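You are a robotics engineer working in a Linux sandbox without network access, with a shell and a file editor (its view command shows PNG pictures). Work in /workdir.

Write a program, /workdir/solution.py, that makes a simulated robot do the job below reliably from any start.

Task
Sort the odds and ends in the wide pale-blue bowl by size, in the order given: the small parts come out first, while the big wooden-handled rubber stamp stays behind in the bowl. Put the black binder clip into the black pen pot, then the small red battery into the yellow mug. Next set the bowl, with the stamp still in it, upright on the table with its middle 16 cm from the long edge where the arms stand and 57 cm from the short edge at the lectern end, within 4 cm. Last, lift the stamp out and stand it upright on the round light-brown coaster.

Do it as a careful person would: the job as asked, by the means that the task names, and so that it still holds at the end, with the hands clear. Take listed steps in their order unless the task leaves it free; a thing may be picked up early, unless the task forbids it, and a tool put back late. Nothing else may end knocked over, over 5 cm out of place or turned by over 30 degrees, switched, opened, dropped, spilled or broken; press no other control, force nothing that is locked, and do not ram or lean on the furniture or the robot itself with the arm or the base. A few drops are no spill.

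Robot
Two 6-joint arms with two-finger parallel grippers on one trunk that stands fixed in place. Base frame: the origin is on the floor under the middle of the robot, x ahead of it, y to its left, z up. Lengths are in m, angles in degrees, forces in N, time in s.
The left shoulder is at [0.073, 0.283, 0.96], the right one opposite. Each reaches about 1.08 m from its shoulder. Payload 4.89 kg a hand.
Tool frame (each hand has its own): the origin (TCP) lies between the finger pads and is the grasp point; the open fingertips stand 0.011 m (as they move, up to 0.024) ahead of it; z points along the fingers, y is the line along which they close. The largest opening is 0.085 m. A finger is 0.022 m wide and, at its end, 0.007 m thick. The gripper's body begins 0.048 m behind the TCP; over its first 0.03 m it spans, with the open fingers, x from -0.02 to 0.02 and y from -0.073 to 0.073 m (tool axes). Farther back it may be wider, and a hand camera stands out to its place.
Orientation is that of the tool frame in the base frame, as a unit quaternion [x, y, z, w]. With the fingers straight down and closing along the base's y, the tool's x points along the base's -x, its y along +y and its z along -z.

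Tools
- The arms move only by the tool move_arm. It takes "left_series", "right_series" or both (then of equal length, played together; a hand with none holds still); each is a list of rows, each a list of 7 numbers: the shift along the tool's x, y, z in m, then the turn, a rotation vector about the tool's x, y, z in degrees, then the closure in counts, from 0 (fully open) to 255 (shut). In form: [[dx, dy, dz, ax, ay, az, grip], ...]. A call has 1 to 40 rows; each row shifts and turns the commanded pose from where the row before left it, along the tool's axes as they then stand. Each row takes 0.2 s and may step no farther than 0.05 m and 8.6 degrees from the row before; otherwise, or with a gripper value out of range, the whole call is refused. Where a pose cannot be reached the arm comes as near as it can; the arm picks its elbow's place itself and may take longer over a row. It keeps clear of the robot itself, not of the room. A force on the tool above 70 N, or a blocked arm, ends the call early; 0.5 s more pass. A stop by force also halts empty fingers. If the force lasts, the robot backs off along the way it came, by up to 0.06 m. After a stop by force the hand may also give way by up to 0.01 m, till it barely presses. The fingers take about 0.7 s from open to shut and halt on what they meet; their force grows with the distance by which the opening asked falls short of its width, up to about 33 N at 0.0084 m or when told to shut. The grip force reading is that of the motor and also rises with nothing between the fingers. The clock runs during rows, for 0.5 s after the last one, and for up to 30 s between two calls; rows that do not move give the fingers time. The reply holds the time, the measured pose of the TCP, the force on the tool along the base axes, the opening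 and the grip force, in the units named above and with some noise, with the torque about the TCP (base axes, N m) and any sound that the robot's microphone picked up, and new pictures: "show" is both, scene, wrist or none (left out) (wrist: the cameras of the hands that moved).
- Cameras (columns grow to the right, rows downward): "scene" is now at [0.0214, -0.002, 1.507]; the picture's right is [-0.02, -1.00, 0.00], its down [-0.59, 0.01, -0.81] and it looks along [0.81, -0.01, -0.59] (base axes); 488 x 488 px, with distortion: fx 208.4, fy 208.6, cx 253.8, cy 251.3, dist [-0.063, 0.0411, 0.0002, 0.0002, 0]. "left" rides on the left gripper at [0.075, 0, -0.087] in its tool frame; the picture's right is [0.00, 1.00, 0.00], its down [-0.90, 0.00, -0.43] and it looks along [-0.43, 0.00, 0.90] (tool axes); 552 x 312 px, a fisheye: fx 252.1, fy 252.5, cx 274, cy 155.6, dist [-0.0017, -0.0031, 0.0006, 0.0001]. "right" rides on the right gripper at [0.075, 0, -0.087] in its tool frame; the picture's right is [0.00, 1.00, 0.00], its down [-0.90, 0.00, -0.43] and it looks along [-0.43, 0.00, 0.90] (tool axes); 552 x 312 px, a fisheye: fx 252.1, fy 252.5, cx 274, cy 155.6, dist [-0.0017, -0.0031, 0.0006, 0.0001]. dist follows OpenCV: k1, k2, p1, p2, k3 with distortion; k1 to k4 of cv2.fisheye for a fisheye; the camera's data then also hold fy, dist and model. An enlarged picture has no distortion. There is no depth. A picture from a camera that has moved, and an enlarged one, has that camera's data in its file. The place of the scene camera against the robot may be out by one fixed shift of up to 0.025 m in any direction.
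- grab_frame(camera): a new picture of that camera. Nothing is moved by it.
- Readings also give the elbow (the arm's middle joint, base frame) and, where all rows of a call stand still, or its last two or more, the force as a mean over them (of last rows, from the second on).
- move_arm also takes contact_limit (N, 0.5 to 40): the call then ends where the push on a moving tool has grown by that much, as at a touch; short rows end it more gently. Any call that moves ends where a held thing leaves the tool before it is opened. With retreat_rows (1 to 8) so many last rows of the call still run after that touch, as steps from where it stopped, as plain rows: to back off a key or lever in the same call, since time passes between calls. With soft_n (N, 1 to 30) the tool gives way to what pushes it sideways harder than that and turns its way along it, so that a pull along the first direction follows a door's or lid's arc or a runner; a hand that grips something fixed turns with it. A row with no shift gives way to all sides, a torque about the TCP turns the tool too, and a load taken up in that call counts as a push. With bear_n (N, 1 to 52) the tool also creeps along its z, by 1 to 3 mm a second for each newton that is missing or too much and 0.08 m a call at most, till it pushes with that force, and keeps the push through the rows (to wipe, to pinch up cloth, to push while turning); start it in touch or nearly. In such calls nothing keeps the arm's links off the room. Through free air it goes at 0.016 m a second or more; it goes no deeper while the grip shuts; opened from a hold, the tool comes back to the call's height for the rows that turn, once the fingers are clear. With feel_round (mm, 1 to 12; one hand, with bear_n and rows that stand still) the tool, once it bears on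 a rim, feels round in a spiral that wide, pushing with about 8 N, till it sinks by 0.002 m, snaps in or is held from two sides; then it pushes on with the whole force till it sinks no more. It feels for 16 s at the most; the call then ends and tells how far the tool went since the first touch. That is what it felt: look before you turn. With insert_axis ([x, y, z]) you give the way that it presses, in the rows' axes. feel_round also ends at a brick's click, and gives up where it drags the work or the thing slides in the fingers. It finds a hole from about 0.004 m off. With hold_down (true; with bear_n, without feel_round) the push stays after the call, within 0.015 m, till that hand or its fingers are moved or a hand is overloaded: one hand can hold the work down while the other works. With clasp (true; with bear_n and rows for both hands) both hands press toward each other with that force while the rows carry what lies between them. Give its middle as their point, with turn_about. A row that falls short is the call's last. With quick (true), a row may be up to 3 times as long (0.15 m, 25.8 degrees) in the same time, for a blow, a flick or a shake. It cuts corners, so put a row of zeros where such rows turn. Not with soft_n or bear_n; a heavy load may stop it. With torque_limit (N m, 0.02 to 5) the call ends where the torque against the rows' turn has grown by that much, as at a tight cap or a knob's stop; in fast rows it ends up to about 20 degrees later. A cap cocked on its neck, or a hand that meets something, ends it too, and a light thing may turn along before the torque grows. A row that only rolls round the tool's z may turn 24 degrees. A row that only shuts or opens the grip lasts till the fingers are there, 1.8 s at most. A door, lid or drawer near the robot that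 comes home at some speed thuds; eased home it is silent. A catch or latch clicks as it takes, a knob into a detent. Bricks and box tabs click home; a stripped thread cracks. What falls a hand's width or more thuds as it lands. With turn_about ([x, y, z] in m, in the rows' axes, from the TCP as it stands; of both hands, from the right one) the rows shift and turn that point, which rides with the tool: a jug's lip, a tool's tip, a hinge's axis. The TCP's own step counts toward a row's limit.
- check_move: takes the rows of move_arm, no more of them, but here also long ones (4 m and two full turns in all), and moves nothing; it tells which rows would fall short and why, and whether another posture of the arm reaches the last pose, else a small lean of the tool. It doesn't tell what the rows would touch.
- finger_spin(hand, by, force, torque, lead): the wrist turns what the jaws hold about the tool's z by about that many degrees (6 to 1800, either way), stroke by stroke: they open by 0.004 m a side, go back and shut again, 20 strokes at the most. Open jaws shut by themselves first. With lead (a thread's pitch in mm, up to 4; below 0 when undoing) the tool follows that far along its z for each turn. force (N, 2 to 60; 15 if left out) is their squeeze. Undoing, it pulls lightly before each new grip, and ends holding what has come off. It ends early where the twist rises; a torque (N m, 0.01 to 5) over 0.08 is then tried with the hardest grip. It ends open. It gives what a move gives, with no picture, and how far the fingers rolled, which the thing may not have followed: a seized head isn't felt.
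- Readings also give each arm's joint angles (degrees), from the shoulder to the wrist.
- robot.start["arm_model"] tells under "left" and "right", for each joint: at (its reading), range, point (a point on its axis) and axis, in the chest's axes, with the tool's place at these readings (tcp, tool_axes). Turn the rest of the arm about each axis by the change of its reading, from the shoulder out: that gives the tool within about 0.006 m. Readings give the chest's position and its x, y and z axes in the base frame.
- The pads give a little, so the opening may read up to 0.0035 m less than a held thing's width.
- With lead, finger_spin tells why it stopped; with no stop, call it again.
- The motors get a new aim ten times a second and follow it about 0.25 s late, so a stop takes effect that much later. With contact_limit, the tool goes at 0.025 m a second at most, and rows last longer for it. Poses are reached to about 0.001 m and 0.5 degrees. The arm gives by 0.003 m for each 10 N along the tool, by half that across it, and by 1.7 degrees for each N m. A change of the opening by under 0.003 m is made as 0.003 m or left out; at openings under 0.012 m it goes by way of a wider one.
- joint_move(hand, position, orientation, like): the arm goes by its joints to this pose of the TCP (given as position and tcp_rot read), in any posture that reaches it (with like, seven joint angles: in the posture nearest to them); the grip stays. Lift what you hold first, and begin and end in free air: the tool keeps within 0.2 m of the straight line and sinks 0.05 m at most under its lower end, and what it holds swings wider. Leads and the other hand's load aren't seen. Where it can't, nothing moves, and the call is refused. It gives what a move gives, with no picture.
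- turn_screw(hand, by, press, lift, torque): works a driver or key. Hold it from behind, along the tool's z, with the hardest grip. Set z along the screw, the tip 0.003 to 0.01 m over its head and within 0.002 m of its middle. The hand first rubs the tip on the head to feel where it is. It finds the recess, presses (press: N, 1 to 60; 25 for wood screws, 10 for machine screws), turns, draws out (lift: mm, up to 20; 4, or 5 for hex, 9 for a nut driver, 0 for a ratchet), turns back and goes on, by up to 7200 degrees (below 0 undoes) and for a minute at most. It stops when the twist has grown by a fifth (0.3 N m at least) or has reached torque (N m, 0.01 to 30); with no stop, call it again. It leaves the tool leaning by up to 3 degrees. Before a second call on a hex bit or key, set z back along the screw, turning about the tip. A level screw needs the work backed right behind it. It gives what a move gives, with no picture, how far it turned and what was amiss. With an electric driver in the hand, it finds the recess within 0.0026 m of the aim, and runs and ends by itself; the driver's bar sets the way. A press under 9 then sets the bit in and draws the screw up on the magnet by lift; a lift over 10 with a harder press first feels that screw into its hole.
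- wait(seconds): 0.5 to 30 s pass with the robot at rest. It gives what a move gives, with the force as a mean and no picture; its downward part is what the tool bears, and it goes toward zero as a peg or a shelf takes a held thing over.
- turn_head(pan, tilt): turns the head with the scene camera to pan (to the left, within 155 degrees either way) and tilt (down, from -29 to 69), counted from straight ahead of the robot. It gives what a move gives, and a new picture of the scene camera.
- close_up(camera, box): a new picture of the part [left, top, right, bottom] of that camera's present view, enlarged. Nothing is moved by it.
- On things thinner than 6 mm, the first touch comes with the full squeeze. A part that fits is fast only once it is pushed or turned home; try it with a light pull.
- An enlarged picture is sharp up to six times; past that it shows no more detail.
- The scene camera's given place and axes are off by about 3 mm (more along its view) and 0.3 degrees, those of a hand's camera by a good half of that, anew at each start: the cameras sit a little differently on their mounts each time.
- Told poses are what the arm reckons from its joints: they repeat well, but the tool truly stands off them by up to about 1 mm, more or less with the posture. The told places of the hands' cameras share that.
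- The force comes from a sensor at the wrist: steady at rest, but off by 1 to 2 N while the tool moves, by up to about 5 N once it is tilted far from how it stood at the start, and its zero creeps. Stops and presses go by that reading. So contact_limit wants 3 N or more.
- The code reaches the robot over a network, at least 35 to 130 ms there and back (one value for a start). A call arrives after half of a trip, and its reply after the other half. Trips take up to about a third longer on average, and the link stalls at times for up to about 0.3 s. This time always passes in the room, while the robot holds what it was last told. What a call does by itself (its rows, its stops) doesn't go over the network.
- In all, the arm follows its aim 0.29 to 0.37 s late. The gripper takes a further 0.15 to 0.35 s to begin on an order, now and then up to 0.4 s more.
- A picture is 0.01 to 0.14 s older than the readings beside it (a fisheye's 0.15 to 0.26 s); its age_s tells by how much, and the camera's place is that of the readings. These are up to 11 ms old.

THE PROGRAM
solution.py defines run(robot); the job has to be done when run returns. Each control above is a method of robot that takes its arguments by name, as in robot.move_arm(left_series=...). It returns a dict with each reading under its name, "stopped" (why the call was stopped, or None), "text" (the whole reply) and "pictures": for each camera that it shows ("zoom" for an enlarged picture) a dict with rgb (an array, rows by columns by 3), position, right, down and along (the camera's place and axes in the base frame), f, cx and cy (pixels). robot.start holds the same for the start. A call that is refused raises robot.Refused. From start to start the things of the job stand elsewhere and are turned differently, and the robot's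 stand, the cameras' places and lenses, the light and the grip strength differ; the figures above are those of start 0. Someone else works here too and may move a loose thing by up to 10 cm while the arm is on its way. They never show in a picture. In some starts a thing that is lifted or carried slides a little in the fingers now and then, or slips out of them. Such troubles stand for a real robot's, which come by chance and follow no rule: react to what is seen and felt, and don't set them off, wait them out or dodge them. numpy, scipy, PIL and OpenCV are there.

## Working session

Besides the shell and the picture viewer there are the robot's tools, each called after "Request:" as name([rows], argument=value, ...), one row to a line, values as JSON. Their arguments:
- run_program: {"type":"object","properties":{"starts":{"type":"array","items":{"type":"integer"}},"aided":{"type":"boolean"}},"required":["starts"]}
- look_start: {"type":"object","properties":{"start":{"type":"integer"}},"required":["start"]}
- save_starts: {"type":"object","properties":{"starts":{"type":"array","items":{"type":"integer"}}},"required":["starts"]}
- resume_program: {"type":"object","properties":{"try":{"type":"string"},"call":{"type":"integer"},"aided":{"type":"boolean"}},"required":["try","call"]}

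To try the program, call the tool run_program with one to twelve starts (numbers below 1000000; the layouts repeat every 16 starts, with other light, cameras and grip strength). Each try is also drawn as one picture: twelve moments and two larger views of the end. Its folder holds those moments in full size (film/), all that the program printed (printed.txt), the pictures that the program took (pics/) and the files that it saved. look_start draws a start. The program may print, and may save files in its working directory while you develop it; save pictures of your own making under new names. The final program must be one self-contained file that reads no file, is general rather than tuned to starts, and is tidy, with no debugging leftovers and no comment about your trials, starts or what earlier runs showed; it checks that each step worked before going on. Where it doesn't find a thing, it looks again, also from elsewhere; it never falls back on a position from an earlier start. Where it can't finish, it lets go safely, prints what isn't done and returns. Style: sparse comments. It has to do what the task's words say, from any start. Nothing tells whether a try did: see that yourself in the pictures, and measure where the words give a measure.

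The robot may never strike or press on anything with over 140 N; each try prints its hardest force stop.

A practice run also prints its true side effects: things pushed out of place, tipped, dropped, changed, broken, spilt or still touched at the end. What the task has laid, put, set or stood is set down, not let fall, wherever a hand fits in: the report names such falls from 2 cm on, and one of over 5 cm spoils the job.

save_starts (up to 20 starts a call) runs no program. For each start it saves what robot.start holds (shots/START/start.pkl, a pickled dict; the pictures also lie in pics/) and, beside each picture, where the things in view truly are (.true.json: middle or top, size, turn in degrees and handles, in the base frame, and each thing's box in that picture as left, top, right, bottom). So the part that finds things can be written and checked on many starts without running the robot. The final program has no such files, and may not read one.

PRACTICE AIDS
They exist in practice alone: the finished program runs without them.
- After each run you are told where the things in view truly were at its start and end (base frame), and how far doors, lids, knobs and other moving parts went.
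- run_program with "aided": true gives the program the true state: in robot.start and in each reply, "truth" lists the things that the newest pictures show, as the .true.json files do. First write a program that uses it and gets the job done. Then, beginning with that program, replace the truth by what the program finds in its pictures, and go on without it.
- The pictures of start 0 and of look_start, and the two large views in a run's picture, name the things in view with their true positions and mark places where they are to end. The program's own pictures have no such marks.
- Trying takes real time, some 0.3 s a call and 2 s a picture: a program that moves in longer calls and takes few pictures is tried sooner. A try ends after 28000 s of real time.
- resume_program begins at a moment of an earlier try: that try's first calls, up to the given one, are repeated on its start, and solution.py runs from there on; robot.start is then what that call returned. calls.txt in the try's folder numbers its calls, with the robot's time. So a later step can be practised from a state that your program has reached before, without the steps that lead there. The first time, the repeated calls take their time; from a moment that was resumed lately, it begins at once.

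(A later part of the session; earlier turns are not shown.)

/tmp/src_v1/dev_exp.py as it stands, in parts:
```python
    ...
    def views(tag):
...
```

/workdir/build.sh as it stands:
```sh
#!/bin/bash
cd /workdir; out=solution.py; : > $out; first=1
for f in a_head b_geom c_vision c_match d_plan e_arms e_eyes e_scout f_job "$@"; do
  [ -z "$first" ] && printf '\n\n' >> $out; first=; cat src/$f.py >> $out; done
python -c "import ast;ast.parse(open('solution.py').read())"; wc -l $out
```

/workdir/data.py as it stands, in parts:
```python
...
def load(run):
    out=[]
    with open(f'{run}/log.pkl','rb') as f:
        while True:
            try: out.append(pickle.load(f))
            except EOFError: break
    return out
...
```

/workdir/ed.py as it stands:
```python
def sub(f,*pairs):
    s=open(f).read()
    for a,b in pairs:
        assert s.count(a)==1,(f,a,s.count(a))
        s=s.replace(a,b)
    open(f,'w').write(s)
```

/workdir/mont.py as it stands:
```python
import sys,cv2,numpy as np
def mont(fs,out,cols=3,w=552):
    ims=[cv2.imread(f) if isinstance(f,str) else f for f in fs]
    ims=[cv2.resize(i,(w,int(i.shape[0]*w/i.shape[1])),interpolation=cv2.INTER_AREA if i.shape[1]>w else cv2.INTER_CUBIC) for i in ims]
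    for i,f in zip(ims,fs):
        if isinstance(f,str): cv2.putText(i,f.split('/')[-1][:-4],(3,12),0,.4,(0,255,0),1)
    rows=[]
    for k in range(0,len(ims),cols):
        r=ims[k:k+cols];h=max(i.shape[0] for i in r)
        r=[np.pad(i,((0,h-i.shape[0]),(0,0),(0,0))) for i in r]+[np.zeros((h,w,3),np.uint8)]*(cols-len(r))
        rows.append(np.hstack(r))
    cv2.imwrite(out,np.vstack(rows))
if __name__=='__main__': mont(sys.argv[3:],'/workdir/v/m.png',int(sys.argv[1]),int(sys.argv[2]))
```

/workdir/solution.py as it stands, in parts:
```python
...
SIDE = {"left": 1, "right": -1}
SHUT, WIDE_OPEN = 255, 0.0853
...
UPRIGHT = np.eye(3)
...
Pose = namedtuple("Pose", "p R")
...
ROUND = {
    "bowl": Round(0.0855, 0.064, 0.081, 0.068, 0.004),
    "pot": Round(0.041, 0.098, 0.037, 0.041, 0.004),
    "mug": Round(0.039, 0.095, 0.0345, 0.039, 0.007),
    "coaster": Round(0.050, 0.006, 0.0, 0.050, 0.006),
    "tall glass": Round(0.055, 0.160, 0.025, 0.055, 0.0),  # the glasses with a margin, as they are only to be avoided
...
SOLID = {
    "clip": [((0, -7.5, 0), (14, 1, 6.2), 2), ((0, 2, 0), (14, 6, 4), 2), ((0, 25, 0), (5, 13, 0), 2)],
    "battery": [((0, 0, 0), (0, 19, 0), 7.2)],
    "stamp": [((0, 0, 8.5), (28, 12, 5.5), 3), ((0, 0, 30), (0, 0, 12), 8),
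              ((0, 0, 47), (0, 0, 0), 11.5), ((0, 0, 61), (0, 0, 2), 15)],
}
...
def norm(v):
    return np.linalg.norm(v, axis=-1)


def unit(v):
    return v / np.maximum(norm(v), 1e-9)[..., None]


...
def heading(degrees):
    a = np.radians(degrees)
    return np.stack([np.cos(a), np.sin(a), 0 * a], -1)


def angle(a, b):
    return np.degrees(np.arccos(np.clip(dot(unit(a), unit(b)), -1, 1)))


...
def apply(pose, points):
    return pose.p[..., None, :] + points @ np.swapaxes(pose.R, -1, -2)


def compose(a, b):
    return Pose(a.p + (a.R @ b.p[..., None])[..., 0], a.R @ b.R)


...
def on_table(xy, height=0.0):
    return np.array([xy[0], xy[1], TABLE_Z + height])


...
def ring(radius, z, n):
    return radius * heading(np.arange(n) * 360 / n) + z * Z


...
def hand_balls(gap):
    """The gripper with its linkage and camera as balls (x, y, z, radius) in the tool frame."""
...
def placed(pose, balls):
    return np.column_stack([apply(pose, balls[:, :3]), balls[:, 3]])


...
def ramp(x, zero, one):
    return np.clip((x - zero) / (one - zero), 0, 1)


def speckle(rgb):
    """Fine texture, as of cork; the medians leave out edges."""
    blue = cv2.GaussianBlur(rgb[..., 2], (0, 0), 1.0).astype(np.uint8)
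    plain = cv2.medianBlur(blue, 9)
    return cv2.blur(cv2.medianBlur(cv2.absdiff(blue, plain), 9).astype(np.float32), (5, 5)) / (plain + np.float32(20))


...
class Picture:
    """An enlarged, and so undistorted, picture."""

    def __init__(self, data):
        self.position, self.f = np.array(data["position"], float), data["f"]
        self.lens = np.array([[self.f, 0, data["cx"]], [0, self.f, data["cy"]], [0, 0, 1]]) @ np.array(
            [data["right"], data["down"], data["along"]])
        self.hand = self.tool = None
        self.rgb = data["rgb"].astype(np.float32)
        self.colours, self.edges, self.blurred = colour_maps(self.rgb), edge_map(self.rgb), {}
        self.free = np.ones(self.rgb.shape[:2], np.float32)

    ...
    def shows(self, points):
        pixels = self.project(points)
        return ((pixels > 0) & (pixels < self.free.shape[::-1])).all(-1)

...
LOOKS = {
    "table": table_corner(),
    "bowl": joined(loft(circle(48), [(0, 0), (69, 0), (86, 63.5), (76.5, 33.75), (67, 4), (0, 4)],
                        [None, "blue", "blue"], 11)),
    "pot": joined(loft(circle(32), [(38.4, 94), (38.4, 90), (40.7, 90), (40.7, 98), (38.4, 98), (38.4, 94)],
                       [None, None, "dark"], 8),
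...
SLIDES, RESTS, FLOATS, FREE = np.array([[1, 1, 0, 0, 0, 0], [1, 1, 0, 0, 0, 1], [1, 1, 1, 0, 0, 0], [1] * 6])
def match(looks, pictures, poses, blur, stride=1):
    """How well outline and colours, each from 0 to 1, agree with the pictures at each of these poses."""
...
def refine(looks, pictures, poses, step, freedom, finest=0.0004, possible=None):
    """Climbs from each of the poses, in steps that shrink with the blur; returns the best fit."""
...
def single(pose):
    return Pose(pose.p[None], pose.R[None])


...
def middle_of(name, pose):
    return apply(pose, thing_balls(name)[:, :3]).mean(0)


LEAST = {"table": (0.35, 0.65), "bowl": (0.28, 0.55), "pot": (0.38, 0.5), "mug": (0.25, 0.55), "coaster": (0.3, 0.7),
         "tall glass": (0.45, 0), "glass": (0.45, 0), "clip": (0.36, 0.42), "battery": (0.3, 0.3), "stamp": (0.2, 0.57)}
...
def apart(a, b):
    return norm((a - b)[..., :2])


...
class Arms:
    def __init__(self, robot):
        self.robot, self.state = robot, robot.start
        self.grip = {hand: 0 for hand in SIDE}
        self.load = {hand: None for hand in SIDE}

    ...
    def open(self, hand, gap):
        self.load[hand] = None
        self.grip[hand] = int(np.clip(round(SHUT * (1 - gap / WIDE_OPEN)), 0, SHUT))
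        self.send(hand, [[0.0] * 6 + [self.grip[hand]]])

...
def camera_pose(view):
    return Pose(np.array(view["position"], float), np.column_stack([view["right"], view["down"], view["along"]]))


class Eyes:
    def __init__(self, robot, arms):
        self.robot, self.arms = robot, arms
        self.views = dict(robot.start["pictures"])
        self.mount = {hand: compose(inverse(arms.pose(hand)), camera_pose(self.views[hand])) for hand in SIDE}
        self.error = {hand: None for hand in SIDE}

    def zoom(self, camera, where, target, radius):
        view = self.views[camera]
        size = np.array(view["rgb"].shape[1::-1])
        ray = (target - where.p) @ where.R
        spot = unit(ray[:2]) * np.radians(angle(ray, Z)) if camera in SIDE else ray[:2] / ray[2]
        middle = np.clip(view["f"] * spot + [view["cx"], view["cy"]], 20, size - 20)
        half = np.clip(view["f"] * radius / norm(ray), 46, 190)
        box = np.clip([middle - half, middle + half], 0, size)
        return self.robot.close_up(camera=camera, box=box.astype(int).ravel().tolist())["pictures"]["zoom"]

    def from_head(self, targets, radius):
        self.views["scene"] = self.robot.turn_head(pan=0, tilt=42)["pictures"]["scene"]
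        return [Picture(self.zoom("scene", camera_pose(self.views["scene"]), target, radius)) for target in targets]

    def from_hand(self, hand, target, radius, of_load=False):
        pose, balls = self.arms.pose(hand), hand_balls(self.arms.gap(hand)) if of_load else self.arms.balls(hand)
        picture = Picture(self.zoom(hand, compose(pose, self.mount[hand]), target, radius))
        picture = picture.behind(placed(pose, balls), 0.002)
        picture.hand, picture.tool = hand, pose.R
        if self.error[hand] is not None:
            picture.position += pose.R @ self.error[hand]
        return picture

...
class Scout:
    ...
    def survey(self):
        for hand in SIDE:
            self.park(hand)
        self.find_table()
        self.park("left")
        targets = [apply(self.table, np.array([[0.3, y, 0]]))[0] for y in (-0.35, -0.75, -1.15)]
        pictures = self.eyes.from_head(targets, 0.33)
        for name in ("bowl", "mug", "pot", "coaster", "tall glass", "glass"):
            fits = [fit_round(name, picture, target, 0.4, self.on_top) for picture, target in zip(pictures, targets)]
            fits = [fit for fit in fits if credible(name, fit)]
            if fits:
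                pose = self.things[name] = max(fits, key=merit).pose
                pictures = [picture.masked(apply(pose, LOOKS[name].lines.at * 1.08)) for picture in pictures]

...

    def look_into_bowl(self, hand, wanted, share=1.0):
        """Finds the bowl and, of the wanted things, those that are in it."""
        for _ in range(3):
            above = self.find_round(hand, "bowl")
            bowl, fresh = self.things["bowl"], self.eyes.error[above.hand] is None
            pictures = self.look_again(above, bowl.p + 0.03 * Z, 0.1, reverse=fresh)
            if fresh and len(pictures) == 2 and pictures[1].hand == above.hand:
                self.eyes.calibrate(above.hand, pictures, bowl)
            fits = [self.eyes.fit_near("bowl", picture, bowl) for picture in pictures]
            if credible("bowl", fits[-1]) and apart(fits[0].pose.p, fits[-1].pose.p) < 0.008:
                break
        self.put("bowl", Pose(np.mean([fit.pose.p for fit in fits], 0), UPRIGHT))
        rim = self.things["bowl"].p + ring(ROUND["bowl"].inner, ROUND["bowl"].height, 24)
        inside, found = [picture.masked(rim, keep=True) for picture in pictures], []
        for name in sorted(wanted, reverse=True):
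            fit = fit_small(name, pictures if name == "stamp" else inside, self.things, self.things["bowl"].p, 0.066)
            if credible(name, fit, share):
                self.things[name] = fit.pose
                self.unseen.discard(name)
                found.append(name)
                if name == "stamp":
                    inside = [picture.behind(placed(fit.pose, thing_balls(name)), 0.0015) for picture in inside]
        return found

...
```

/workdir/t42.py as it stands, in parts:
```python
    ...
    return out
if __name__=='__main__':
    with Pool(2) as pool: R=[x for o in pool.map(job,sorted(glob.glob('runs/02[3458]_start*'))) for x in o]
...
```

View /workdir/v/m.png

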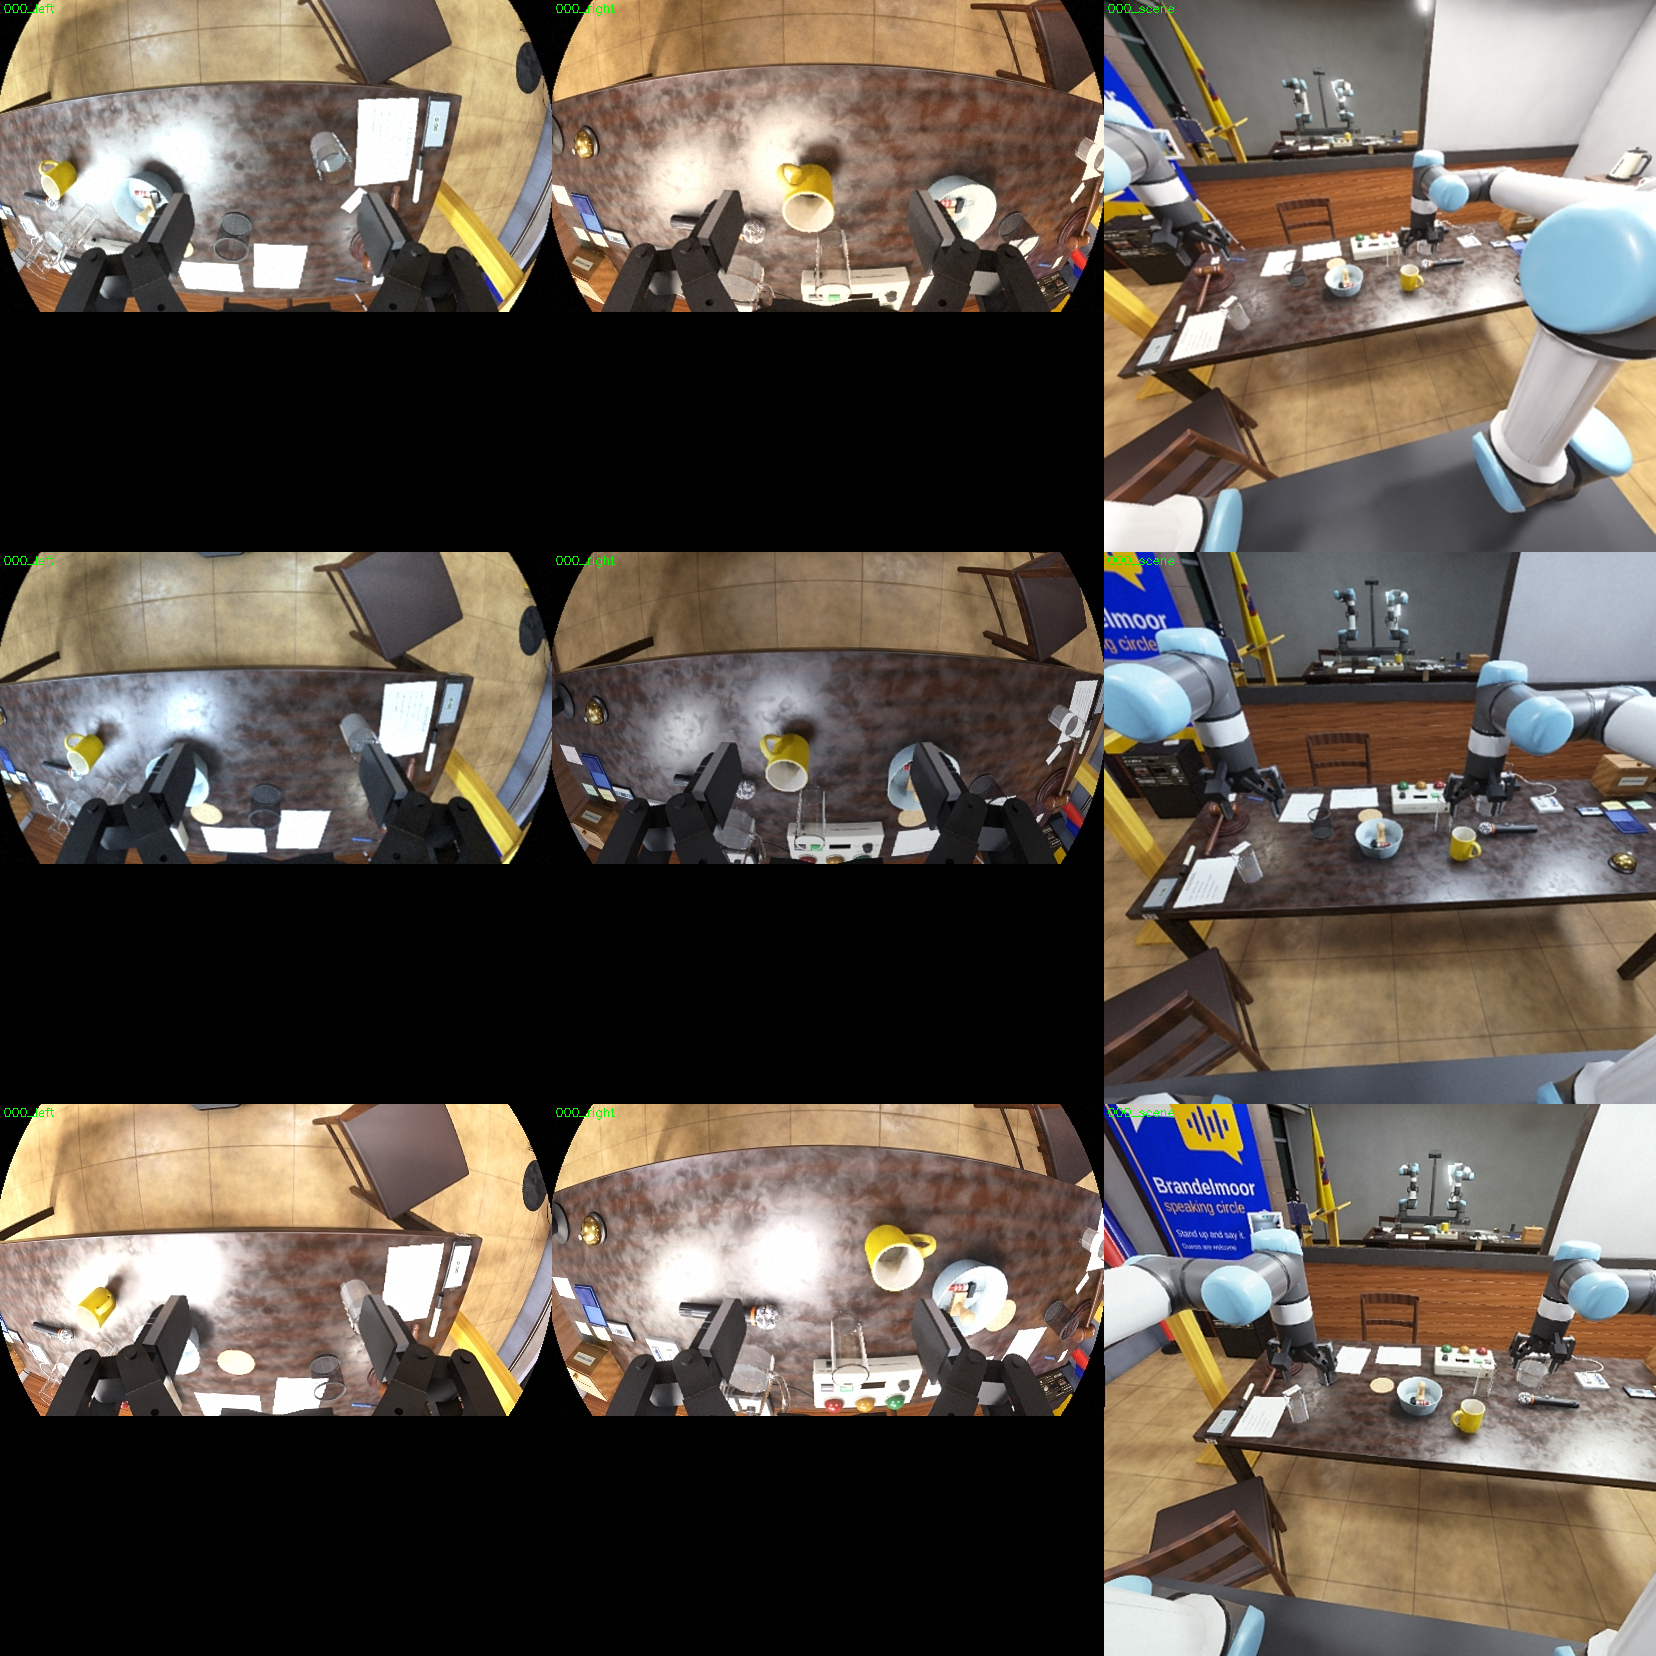

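```bash
cd /workdir; cat runs/031_start49/pics/000_right.json; echo; cat > t44.py <<'E'
import glob,pickle,numpy as np,cv2,data
from solution import *
def ratios(px): 
    m=px.reshape(-1,3).astype(float).mean(0); return np.array([np.log(m[0]/m[1]),np.log(m[2]/m[1])])
def finger_px(view,pose):
    cam=camera_pose(view); b=placed(pose,hand_balls(WIDE_OPEN)); ray=(b[:,:3]-cam.p)@cam.R
    uv=view['f']*unit(ray[:,:2])*np.radians(angle(ray,Z))[:,None]+[view['cx'],view['cy']]
    uv=uv.astype(int); ok=(uv>3).all(1)&(uv<np.array(view['rgb'].shape[1::-1])-3).all(1)&(b[:,3]<0.007)
    return cv2.blur(view['rgb'].astype(np.float32),(5,5))[uv[ok,1],uv[ok,0]],uv[ok]
rows=[];seen=set()
for run in sorted(glob.glob('runs/0[23][0-9]_start*'),reverse=True):
    s=run.split('start')[1]
    if s in seen or not glob.glob(run+'/log.pkl') or run.startswith('runs/030'): continue
    seen.add(s); L=data.load(run); st=L[0]['reply']
    for hand in SIDE:
        v=data.pic(L[0],hand); pose=Pose(np.array(st[hand+'_position']),Rotation.from_quat(st[hand+'_tcp_rot']).as_matrix())
        px,uv=finger_px(v,pose); fin=np.median(np.log(px[:,[0,2]]/px[:,[1]]),0)
        rgb=cv2.GaussianBlur(v['rgb'].astype(np.float32),(0,0),1.5); lo,hi=rgb.min(-1),rgb.max(-1)
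        ok=(hi<245)&(lo>10); world=ratios(rgb[ok])
        br=ok&(lo>np.percentile(lo[ok],93)); white=np.median(np.log(rgb[br][:,[0,2]]/rgb[br][:,[1]]),0)
        row=dict(s=s,hand=hand,fin=fin,world=world,white=white,lum=np.median(px))
        for name,rad,z in (('bowl',0.075,0.04),('mug',0.035,0.085)):
            rs=[r for r in L if r['call']=='close_up' and r['tag']=='find_round %s %s'%(hand,name) and r['kw']['camera']==hand and name in r['truth']]
            if not rs: continue
            r=rs[0]; d=data.pic(r); t=r['truth'][name]; c=np.array(t['centre'])-(name=='mug')*.0185*heading(t['yaw'])
            h=(on_table(c)+ring(rad,z,60)-d['position'])@np.array([d['right'],d['down'],d['along']]).T
            uv=(d['f']*h[:,:2]/h[:,2:]+[d['cx'],d['cy']]).astype(int); uv=uv[((uv>0)&(uv<d['rgb'].shape[1::-1])).all(1)]
            px=cv2.blur(d['rgb'].astype(np.float32),(3,3))[uv[:,1],uv[:,0]]; px=px[px.max(1)<250]
            if len(px)>8: row[name]=np.median(np.log(px[:,[0,2]]/px[:,[1]]),0); row[name+'L']=np.median(px)
        rows.append(row)
pickle.dump(rows,open('/tmp/wb.pkl','wb'))
print(len(rows))
for k in ('fin','world','white'):
    A=np.array([r[k] for r in rows]); print(k,'mean',A.mean(0).round(3),'sd',A.std(0).round(3),'min',A.min(0).round(3),'max',A.max(0).round(3))
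for name in ('bowl','mug'):
    R=[r for r in rows if name in r]; B=np.array([r[name] for r in R]); print(name,len(R),B.mean(0).round(3),'sd',B.std(0).round(3))
    for k in ('fin','world','white'):
        A=np.array([r[k] for r in R]); sl=[np.polyfit(A[:,i],B[:,i],1)[0] for i in (0,1)]
        print('  ',k,'slope',np.round(sl,2),'resid sd',(B-A*sl).std(0).round(3),'unit slope',(B-A).std(0).round(3),'max',np.abs((B-A*sl)-(B-A*sl).mean(0)).max(0).round(3))
for r in rows:
    if r['s'] in('49','113'): print({k:np.round(v,3) if not isinstance(v,str) else v for k,v in r.items()})
E
./build.sh; time PYTHONPATH=.:$PYTHONPATH python t44.py
```

```text
{"position": [0.5479, -0.2643, 1.148], "right": [0.0002, 1.0, -0.0002], "down": [0.9029, -0.0, 0.4299], "along": [0.4299, -0.0003, -0.9029], "f": 252.1, "cx": 274.0, "cy": 155.6, "fy": 252.5, "dist": [-0.0017, -0.0031, 0.0006, 0.0001], "model": "fisheye", "age_s": 0.213}
1698 solution.py
84
fin mean [ 0.057 -0.024] sd [0.06  0.063] min [-0.105 -0.202] max [0.26  0.121]
world mean [ 0.144 -0.156] sd [0.039 0.044] min [ 0.041 -0.275] max [ 0.249 -0.06 ]
white mean [ 0.003 -0.01 ] sd [0.028 0.024] min [-0.072 -0.091] max [0.088 0.04 ]
bowl 73 [-0.094  0.017] sd [0.036 0.028]
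   fin slope [0.47 0.33] resid sd [0.022 0.018] unit slope [0.039 0.048] max [0.053 0.061]
   world slope [0.83 0.53] resid sd [0.015 0.017] unit slope [0.016 0.027] max [0.055 0.063]
   white slope [1.15 1.07] resid sd [0.014 0.011] unit slope [0.015 0.011] max [0.051 0.037]
mug 50 [ 0.015 -0.051] sd [0.027 0.029]
   fin slope [0.55 0.52] resid sd [0.013 0.014] unit slope [0.024 0.027] max [0.035 0.043]
   world slope [0.71 0.55] resid sd [0.013 0.018] unit slope [0.016 0.026] max [0.033 0.05 ]
   white slope [0.99 1.12] resid sd [0.011 0.013] unit slope [0.011 0.014] max [0.029 0.045]
{'s': '49', 'hand': 'left', 'fin': array([0.011, 0.005], dtype=float32), 'world': array([ 0.098, -0.154]), 'white': array([-0.019,  0.001], dtype=float32), 'lum': np.float32(51.68), 'bowl': array([-0.152,  0.045], dtype=float32), 'bowlL': np.float32(185.556)}
{'s': '49', 'hand': 'right', 'fin': array([ 0.133, -0.1  ], dtype=float32), 'world': array([ 0.221, -0.222]), 'white': array([ 0.088, -0.091], dtype=float32), 'lum': np.float32(52.44), 'bowl': array([-0.023, -0.057], dtype=float32), 'bowlL': np.float32(193.833), 'mug': array([ 0.099, -0.14 ], dtype=float32), 'mugL': np.float32(203.833)}
{'s': '113', 'hand': 'left', 'fin': array([-0.105,  0.121], dtype=float32), 'world': array([ 0.053, -0.105]), 'white': array([-0.066,  0.04 ], dtype=float32), 'lum': np.float32(39.0), 'bowl': array([-0.225,  0.108], dtype=float32), 'bowlL': np.float32(173.444)}
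{'s': '113', 'hand': 'right', 'fin': array([0.001, 0.074], dtype=float32), 'world': array([ 0.136, -0.111]), 'white': array([-0.009,  0.022], dtype=float32), 'lum': np.float32(34.06), 'bowl': array([-0.119,  0.054], dtype=float32), 'bowlL': np.float32(201.833), 'mug': array([-0.007, -0.002], dtype=float32), 'mugL': np.float32(194.333)}
real	0m6.618s
user	0m5.489s
sys	0m0.619s
```

```bash
cd /workdir; cat > /tmp/e2.py <<'E'
import ed
def sub(f,a,b): ed.sub("src/%s.py"%f,(a,b))
sub('c_vision','''def speckle(rgb):''','''def white_balance(rgb):
    """Gains that make the brightest unclipped parts of a wide view (glare, paper, walls) neutral."""
    pixels = cv2.GaussianBlur(rgb.astype(np.float32), (0, 0), 1.5).reshape(-1, 3)
    pixels = pixels[(pixels.max(1) < 245) & (pixels.min(1) > 10)]
    bright = pixels[pixels.min(1) >= np.percentile(pixels.min(1), 93)]
    return np.clip(np.median(bright[:, [1]] / bright, 0), 0.85, 1.15)


def balanced(rgb, gains):
    unclipped = ramp(rgb.min(-1, keepdims=True).astype(np.float32), 250, 220)
    return np.minimum(rgb * (1 + unclipped * (gains - 1)), 255).astype(np.float32)


def speckle(rgb):''')
sub('c_vision','def __init__(self, data):','def __init__(self, data, gains):')
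sub('c_vision','self.rgb = data["rgb"].astype(np.float32)','self.rgb = balanced(data["rgb"], gains)')
sub('e_eyes','''        self.error = {hand: None for hand in SIDE}
''','''        self.error = {hand: None for hand in SIDE}
        self.gains = {camera: white_balance(view["rgb"]) for camera, view in self.views.items()}
''')
sub('e_eyes','''        return self.robot.close_up(camera=camera, box=box.astype(int).ravel().tolist())["pictures"]["zoom"]
''','''        reply = self.robot.close_up(camera=camera, box=box.astype(int).ravel().tolist())
        return Picture(reply["pictures"]["zoom"], self.gains[camera])
''')
sub('e_eyes','[Picture(self.zoom("scene", camera_pose(self.views["scene"]), target, radius)) for target in targets]','[self.zoom("scene", camera_pose(self.views["scene"]), target, radius) for target in targets]')
sub('e_eyes','picture = Picture(self.zoom(hand, compose(pose, self.mount[hand]), target, radius))','picture = self.zoom(hand, compose(pose, self.mount[hand]), target, radius)')
E
PYTHONPATH=. python /tmp/e2.py; ./build.sh; cat > t45.py <<'E'
import glob,pickle,sys,numpy as np,data
from multiprocessing import Pool
from solution import *
def true_round(r,name):
    t=r['truth'][name]; return Pose(on_table(np.array(t['centre'])-(name=='mug')*.0185*heading(t['yaw'])),UPRIGHT)
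def job(run):
    L=data.load(run); out=[]; G={c:white_balance(data.pic(L[0],c)['rgb']) for c in L[0]['pics']}; once={}
    out.append((run[5:],0,'gains',*[G[c].round(3).tolist() for c in ('left','right','scene')]))
    for i,r in enumerate(L):
        if r['call']!='close_up': continue
        cam,tag=r['kw']['camera'],r['tag'].split(); items=[]
        if not tag: continue
        if cam=='scene': items=[('S-'+n,n,true_round(r,n),SLIDES) for n in ROUND if n in r['truth'] and 'glass' not in n]
        elif tag[0]=='find_round' and tag[-1] in r['truth']: items=[(tag[-1],tag[-1],true_round(r,tag[-1]),FLOATS)]
        elif tag[0]=='find_table':
            t=r['truth']['table']['top']; items=[('table','table',Pose(on_table(np.array(t)+[-.361,1.027,0]),UPRIGHT),RESTS)]
        elif tag[0] in('look_into_bowl','look_at') and i+1<len(L):
            for n in SOLID:
                b=L[i+1]['things'].get(n)
                if b and n in r['truth'] and (tag[0]=='look_into_bowl' or tag[-1]==n) and norm(middle_of(n,Pose(*b))-r['truth'][n]['centre'])<0.016 and norm(np.array(data.pic(r)['position'])-b[0])<0.32 and (tag[0]=='look_at' or apart(b[0],true_round(r,'bowl').p)<.07): items.append((n,n,Pose(*b),FLOATS))
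        key=(cam,*tag); once[key]=once.get(key,0)+1
        if not items or once[key]>3: continue
        d=data.pic(r); ps=[Picture(d,np.ones(3)),Picture(d,G[cam])]
        for label,n,pose,fr in items:
            if n!='table' and not ps[0].shows(apply(pose,LOOKS[n].lines.at)).mean()>0.8: continue
            f=refine(LOOKS[n],[ps[1]],single(pose),0.008 if n in ROUND else 0.003,fr,0.001)
            a,b=[match(LOOKS[n],[p],single(f.pose),0.0007) for p in ps]
            out.append((run[5:],r['n'],label,round(float(a.outline[0]),2),round(float(b.outline[0]),2),round(float(a.colour[0]),2),round(float(b.colour[0]),2)))
    return out
if __name__=='__main__':
    runs={r.split('start')[1]:r for r in sorted(glob.glob('runs/0[23][0-9]_start*')) if glob.glob(r+'/log.pkl') and '030_' not in r}
    with Pool(2) as pool: R=[x for o in pool.map(job,list(runs.values())) for x in o]
    pickle.dump(R,open('/tmp/cs.pkl','wb'))
    S=np.array([r[5] for r in R if r[2]=='gains']); print('scene gains',S.mean(0),S.std(0),S.min(0),S.max(0))
    for label in sorted({r[2] for r in R}-{'gains'}):
        A=np.array([r[3:] for r in R if r[2]==label]); q=lambda k:np.percentile(A[:,k],[0,2,10,50]).round(2)
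        print(label,len(A),'least',LEAST[label.replace('S-','')],'outline',q(1),'colour before',q(2),'after',q(3))
E
time PYTHONPATH=.:$PYTHONPATH OMP_NUM_THREADS=1 python t45.py
```

```text
1713 solution.py
scene gains [1.01395238 1.         0.99414285] [0.03315544 0.         0.02599503] [0.96100003 1.         0.92699999] [1.14199996 1.         1.04200006]
S-bowl 42 least (0.28, 0.55) outline [0.43 0.45 0.48 0.58] colour before [0.72 0.79 0.83 0.89] after [0.8  0.81 0.83 0.89]
S-coaster 42 least (0.3, 0.7) outline [0.41 0.41 0.43 0.5 ] colour before [0.77 0.77 0.84 0.94] after [0.78 0.78 0.85 0.94]
S-mug 62 least (0.25, 0.55) outline [0.32 0.35 0.39 0.49] colour before [0.69 0.72 0.81 0.92] after [0.82 0.84 0.85 0.91]
S-pot 60 least (0.38, 0.5) outline [0.46 0.55 0.58 0.64] colour before [0.91 0.94 0.96 0.98] after [0.94 0.95 0.96 0.98]
battery 110 least (0.3, 0.3) outline [0.28 0.51 0.59 0.67] colour before [0.24 0.43 0.5  0.62] after [0.26 0.43 0.5  0.62]
bowl 176 least (0.28, 0.55) outline [0.48 0.52 0.54 0.58] colour before [0.7  0.78 1.   1.  ] after [0.72 0.98 1.   1.  ]
clip 65 least (0.36, 0.42) outline [0.12 0.28 0.43 0.58] colour before [0.42 0.49 0.7  0.7 ] after [0.42 0.49 0.7  0.7 ]
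coaster 73 least (0.3, 0.7) outline [0.74 0.83 0.93 0.97] colour before [0.93 0.95 0.98 1.  ] after [0.94 0.97 0.98 1.  ]
mug 87 least (0.25, 0.55) outline [0.46 0.55 0.66 0.76] colour before [0.28 0.4  0.84 0.97] after [0.84 0.91 0.95 0.97]
pot 95 least (0.38, 0.5) outline [0.67 0.68 0.8  0.89] colour before [0.47 0.67 0.75 1.  ] after [0.46 0.65 0.75 1.  ]
table 84 least (0.35, 0.65) outline [0.63 0.66 0.7  0.82] colour before [0.64 0.65 0.67 0.84] after [0.63 0.66 0.67 0.84]
real	1m46.520s
user	2m42.640s
sys	0m2.800s
```

```bash
cd /workdir; sed -i "s/\['centre'\])<0.016/['centre'])<(0.03 if n=='stamp' else 0.016)/" t45.py; PYTHONPATH=.:$PYTHONPATH OMP_NUM_THREADS=1 python t45.py | grep stamp; cat > t46.py <<'E'
import pickle,numpy as np,data,cv2
from solution import *
from mont import mont
R=pickle.load(open('/tmp/cs.pkl','rb')); ims=[]
for label,kind in (('table','floor'),('pot','dark'),('stamp','wood'),('bowl','blue')):
    rs=sorted([r for r in R if r[2]==label],key=lambda r:r[6])
    for r in rs[:7]: print(r)
    for r in rs[:3]:
        L=data.load('runs/'+r[0]); rec=[x for x in L if x['n']==r[1]][0]
        p=Picture(data.pic(rec),white_balance(data.pic(L[0],rec['kw']['camera'])['rgb']))
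        ims+=[p.rgb[...,::-1].astype(np.uint8),np.dstack([p.colours[kind]*255]*3).astype(np.uint8)]
mont(ims,'v/m.png',6,275)
E
PYTHONPATH=.:$PYTHONPATH python t46.py; grep -h " table " runs/0[23]*/out.txt | grep -v choose | awk '{print $3,$4,$5}' | sort -k3 -n | head -12
```

```text
stamp 187 least (0.2, 0.57) outline [0.38 0.39 0.42 0.49] colour before [0.53 0.64 0.76 0.9 ] after [0.64 0.66 0.76 0.89]
('022_start9', 6, 'table', 0.65, 0.65, 0.64, 0.63)
('031_start57', 6, 'table', 0.73, 0.73, 0.65, 0.65)
('022_start14', 6, 'table', 0.71, 0.71, 0.66, 0.66)
('024_start0', 6, 'table', 0.74, 0.74, 0.67, 0.66)
('028_start112', 7, 'table', 0.68, 0.68, 0.66, 0.66)
('022_start1', 7, 'table', 0.67, 0.67, 0.67, 0.67)
('025_start41', 6, 'table', 0.66, 0.66, 0.67, 0.67)
('031_start49', 13, 'pot', 0.88, 0.88, 0.47, 0.46)
('025_start38', 13, 'pot', 0.92, 0.92, 0.63, 0.61)
('031_start54', 14, 'pot', 0.92, 0.92, 0.68, 0.65)
('024_start8', 15, 'pot', 0.92, 0.92, 0.68, 0.66)
('024_start10', 13, 'pot', 0.91, 0.91, 0.69, 0.69)
('025_start38', 34, 'pot', 0.93, 0.93, 0.72, 0.7)
('022_start14', 16, 'pot', 0.81, 0.81, 0.71, 0.72)
('022_start14', 21, 'stamp', 0.5, 0.5, 0.63, 0.64)
('023_start35', 62, 'stamp', 0.54, 0.54, 0.65, 0.64)
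('024_start10', 25, 'stamp', 0.52, 0.52, 0.67, 0.65)
('024_start8', 19, 'stamp', 0.46, 0.46, 0.64, 0.65)
('023_start45', 62, 'stamp', 0.5, 0.5, 0.56, 0.66)
('024_start8', 27, 'stamp', 0.51, 0.52, 0.65, 0.67)
('022_start4', 110, 'stamp', 0.45, 0.45, 0.62, 0.7)
('022_start14', 100, 'bowl', 0.52, 0.52, 0.72, 0.72)
('024_start8', 66, 'bowl', 0.5, 0.5, 0.95, 0.95)
('024_start0', 15, 'bowl', 0.59, 0.59, 0.75, 0.98)
('024_start0', 23, 'bowl', 0.58, 0.58, 0.79, 0.98)
('022_start2', 17, 'bowl', 0.58, 0.58, 1.0, 0.99)
('022_start2', 95, 'bowl', 0.61, 0.61, 1.0, 0.99)
('031_start50', 73, 'bowl', 0.61, 0.61, 0.97, 0.99)
ok 0.80 0.80
ok 0.83 0.80
ok 0.70 0.83
ok 0.77 0.83
ok 0.77 0.83
ok 0.79 0.83
ok 0.81 0.83
ok 0.82 0.83
ok 0.69 0.84
ok 0.73 0.84
ok 0.73 0.84
ok 0.74 0.84
```

View /workdir/v/m.png

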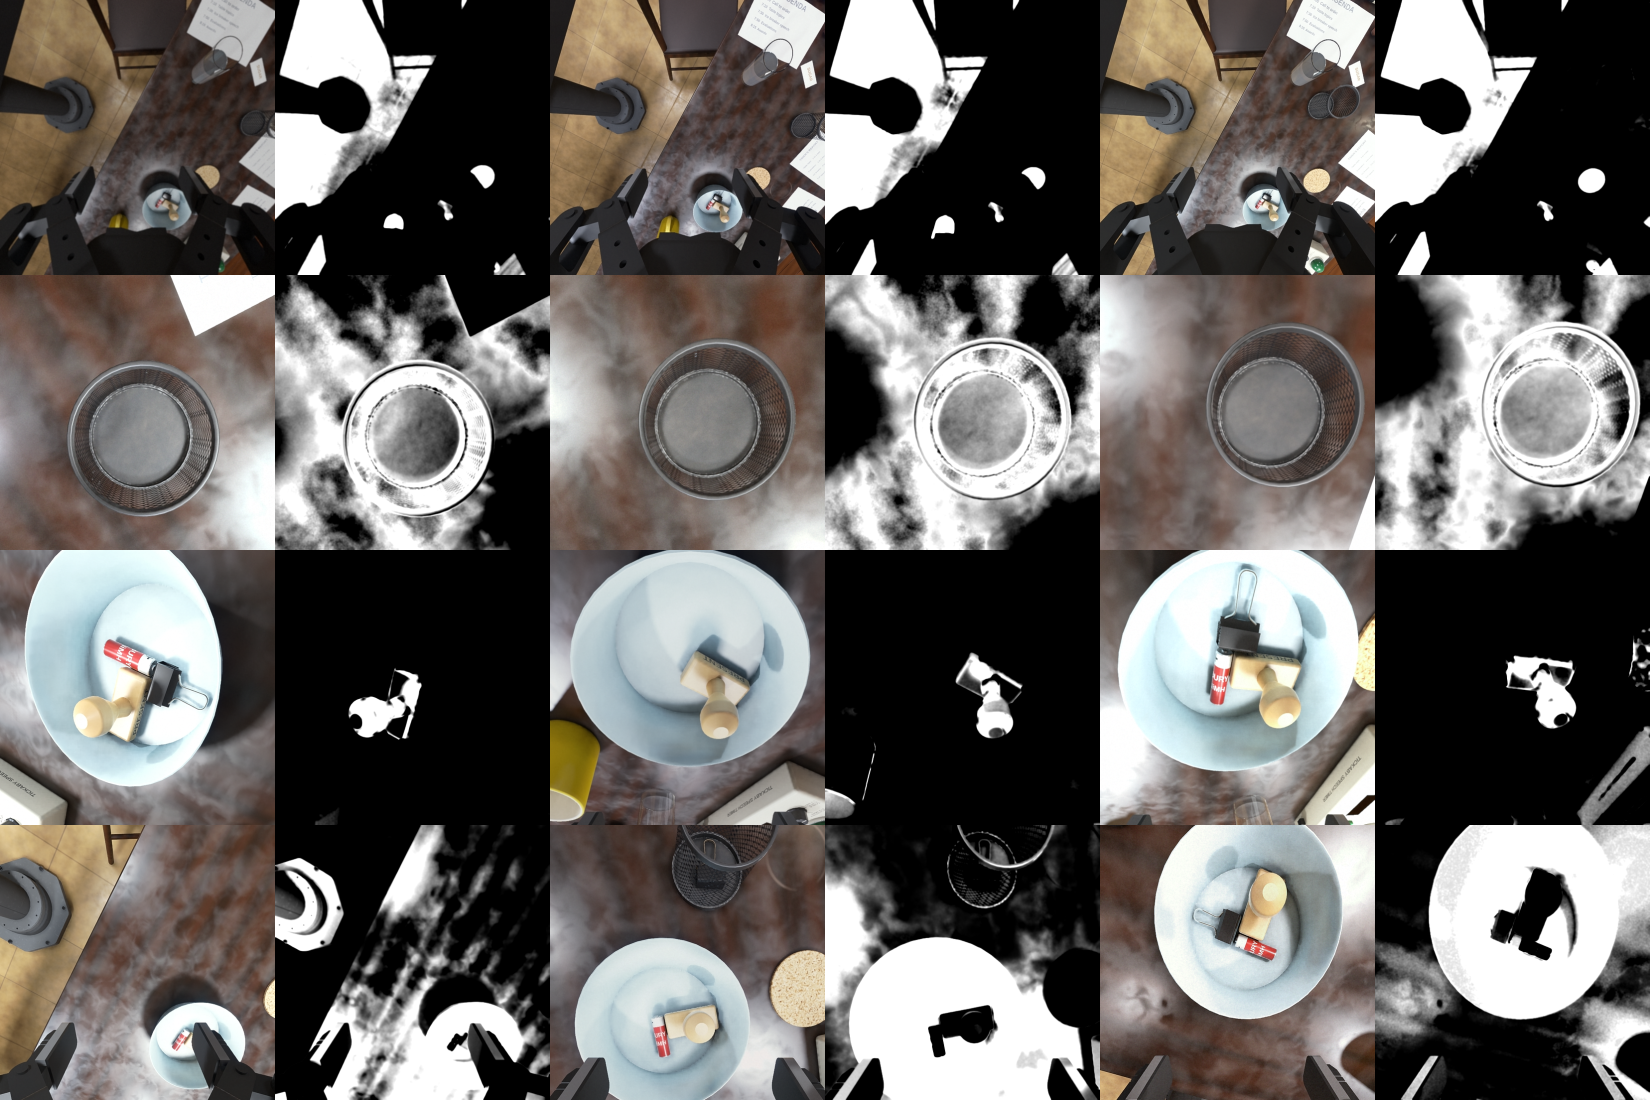

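```bash
cd /workdir && ls && cat build.sh && wc -l src/*
```

```text
base0.py
build.sh
cstat.py
data.py
ed.py
ev.py
gv.py
lay.py
mkset.py
mont.py
ov.py
pics
reg.py
runs
rz.py
sets
shots
show.py
sm.py
solution.py
src
start0
t1.py
t10.py
t11.py
t12.py
t13.py
t14.py
t15.py
t16.py
t17.py
t18.py
t18mod.py
t18s.py
t19.py
t2.py
t20.py
t21.py
t22.py
t23.py
t24.py
t25.py
t26.py
t27.py
t28.py
t28s.py
t29.py
t3.py
t30.py
t31.py
t32.py
t33.py
t34.py
t35.py
t36.py
t37.py
t4.py
t40.py
t41.py
t42.py
t43.py
t44.py
t45.py
t46.py
t5.py
t6.py
t7.py
t8.py
t9.py
tplan.py
tune.py
v
vis.py
yz.py
#!/bin/bash
cd /workdir; out=solution.py; : > $out; first=1
for f in a_head b_geom c_vision c_match d_plan e_arms e_eyes e_scout f_job "$@"; do
  [ -z "$first" ] && printf '\n\n' >> $out; first=; cat src/$f.py >> $out; done
python -c "import ast;ast.parse(open('solution.py').read())"; wc -l $out
    45 src/a_head.py
   209 src/b_geom.py
   198 src/c_match.py
   195 src/c_vision.py
   344 src/d_plan.py
    25 src/dev_drop.py
    34 src/dev_exp.py
    29 src/dev_fault.py
    94 src/dev_log.py
    20 src/dev_resume.py
    87 src/e_arms.py
    60 src/e_eyes.py
   240 src/e_scout.py
   319 src/f_job.py
   114 src/stage1.py
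  2013 total
```

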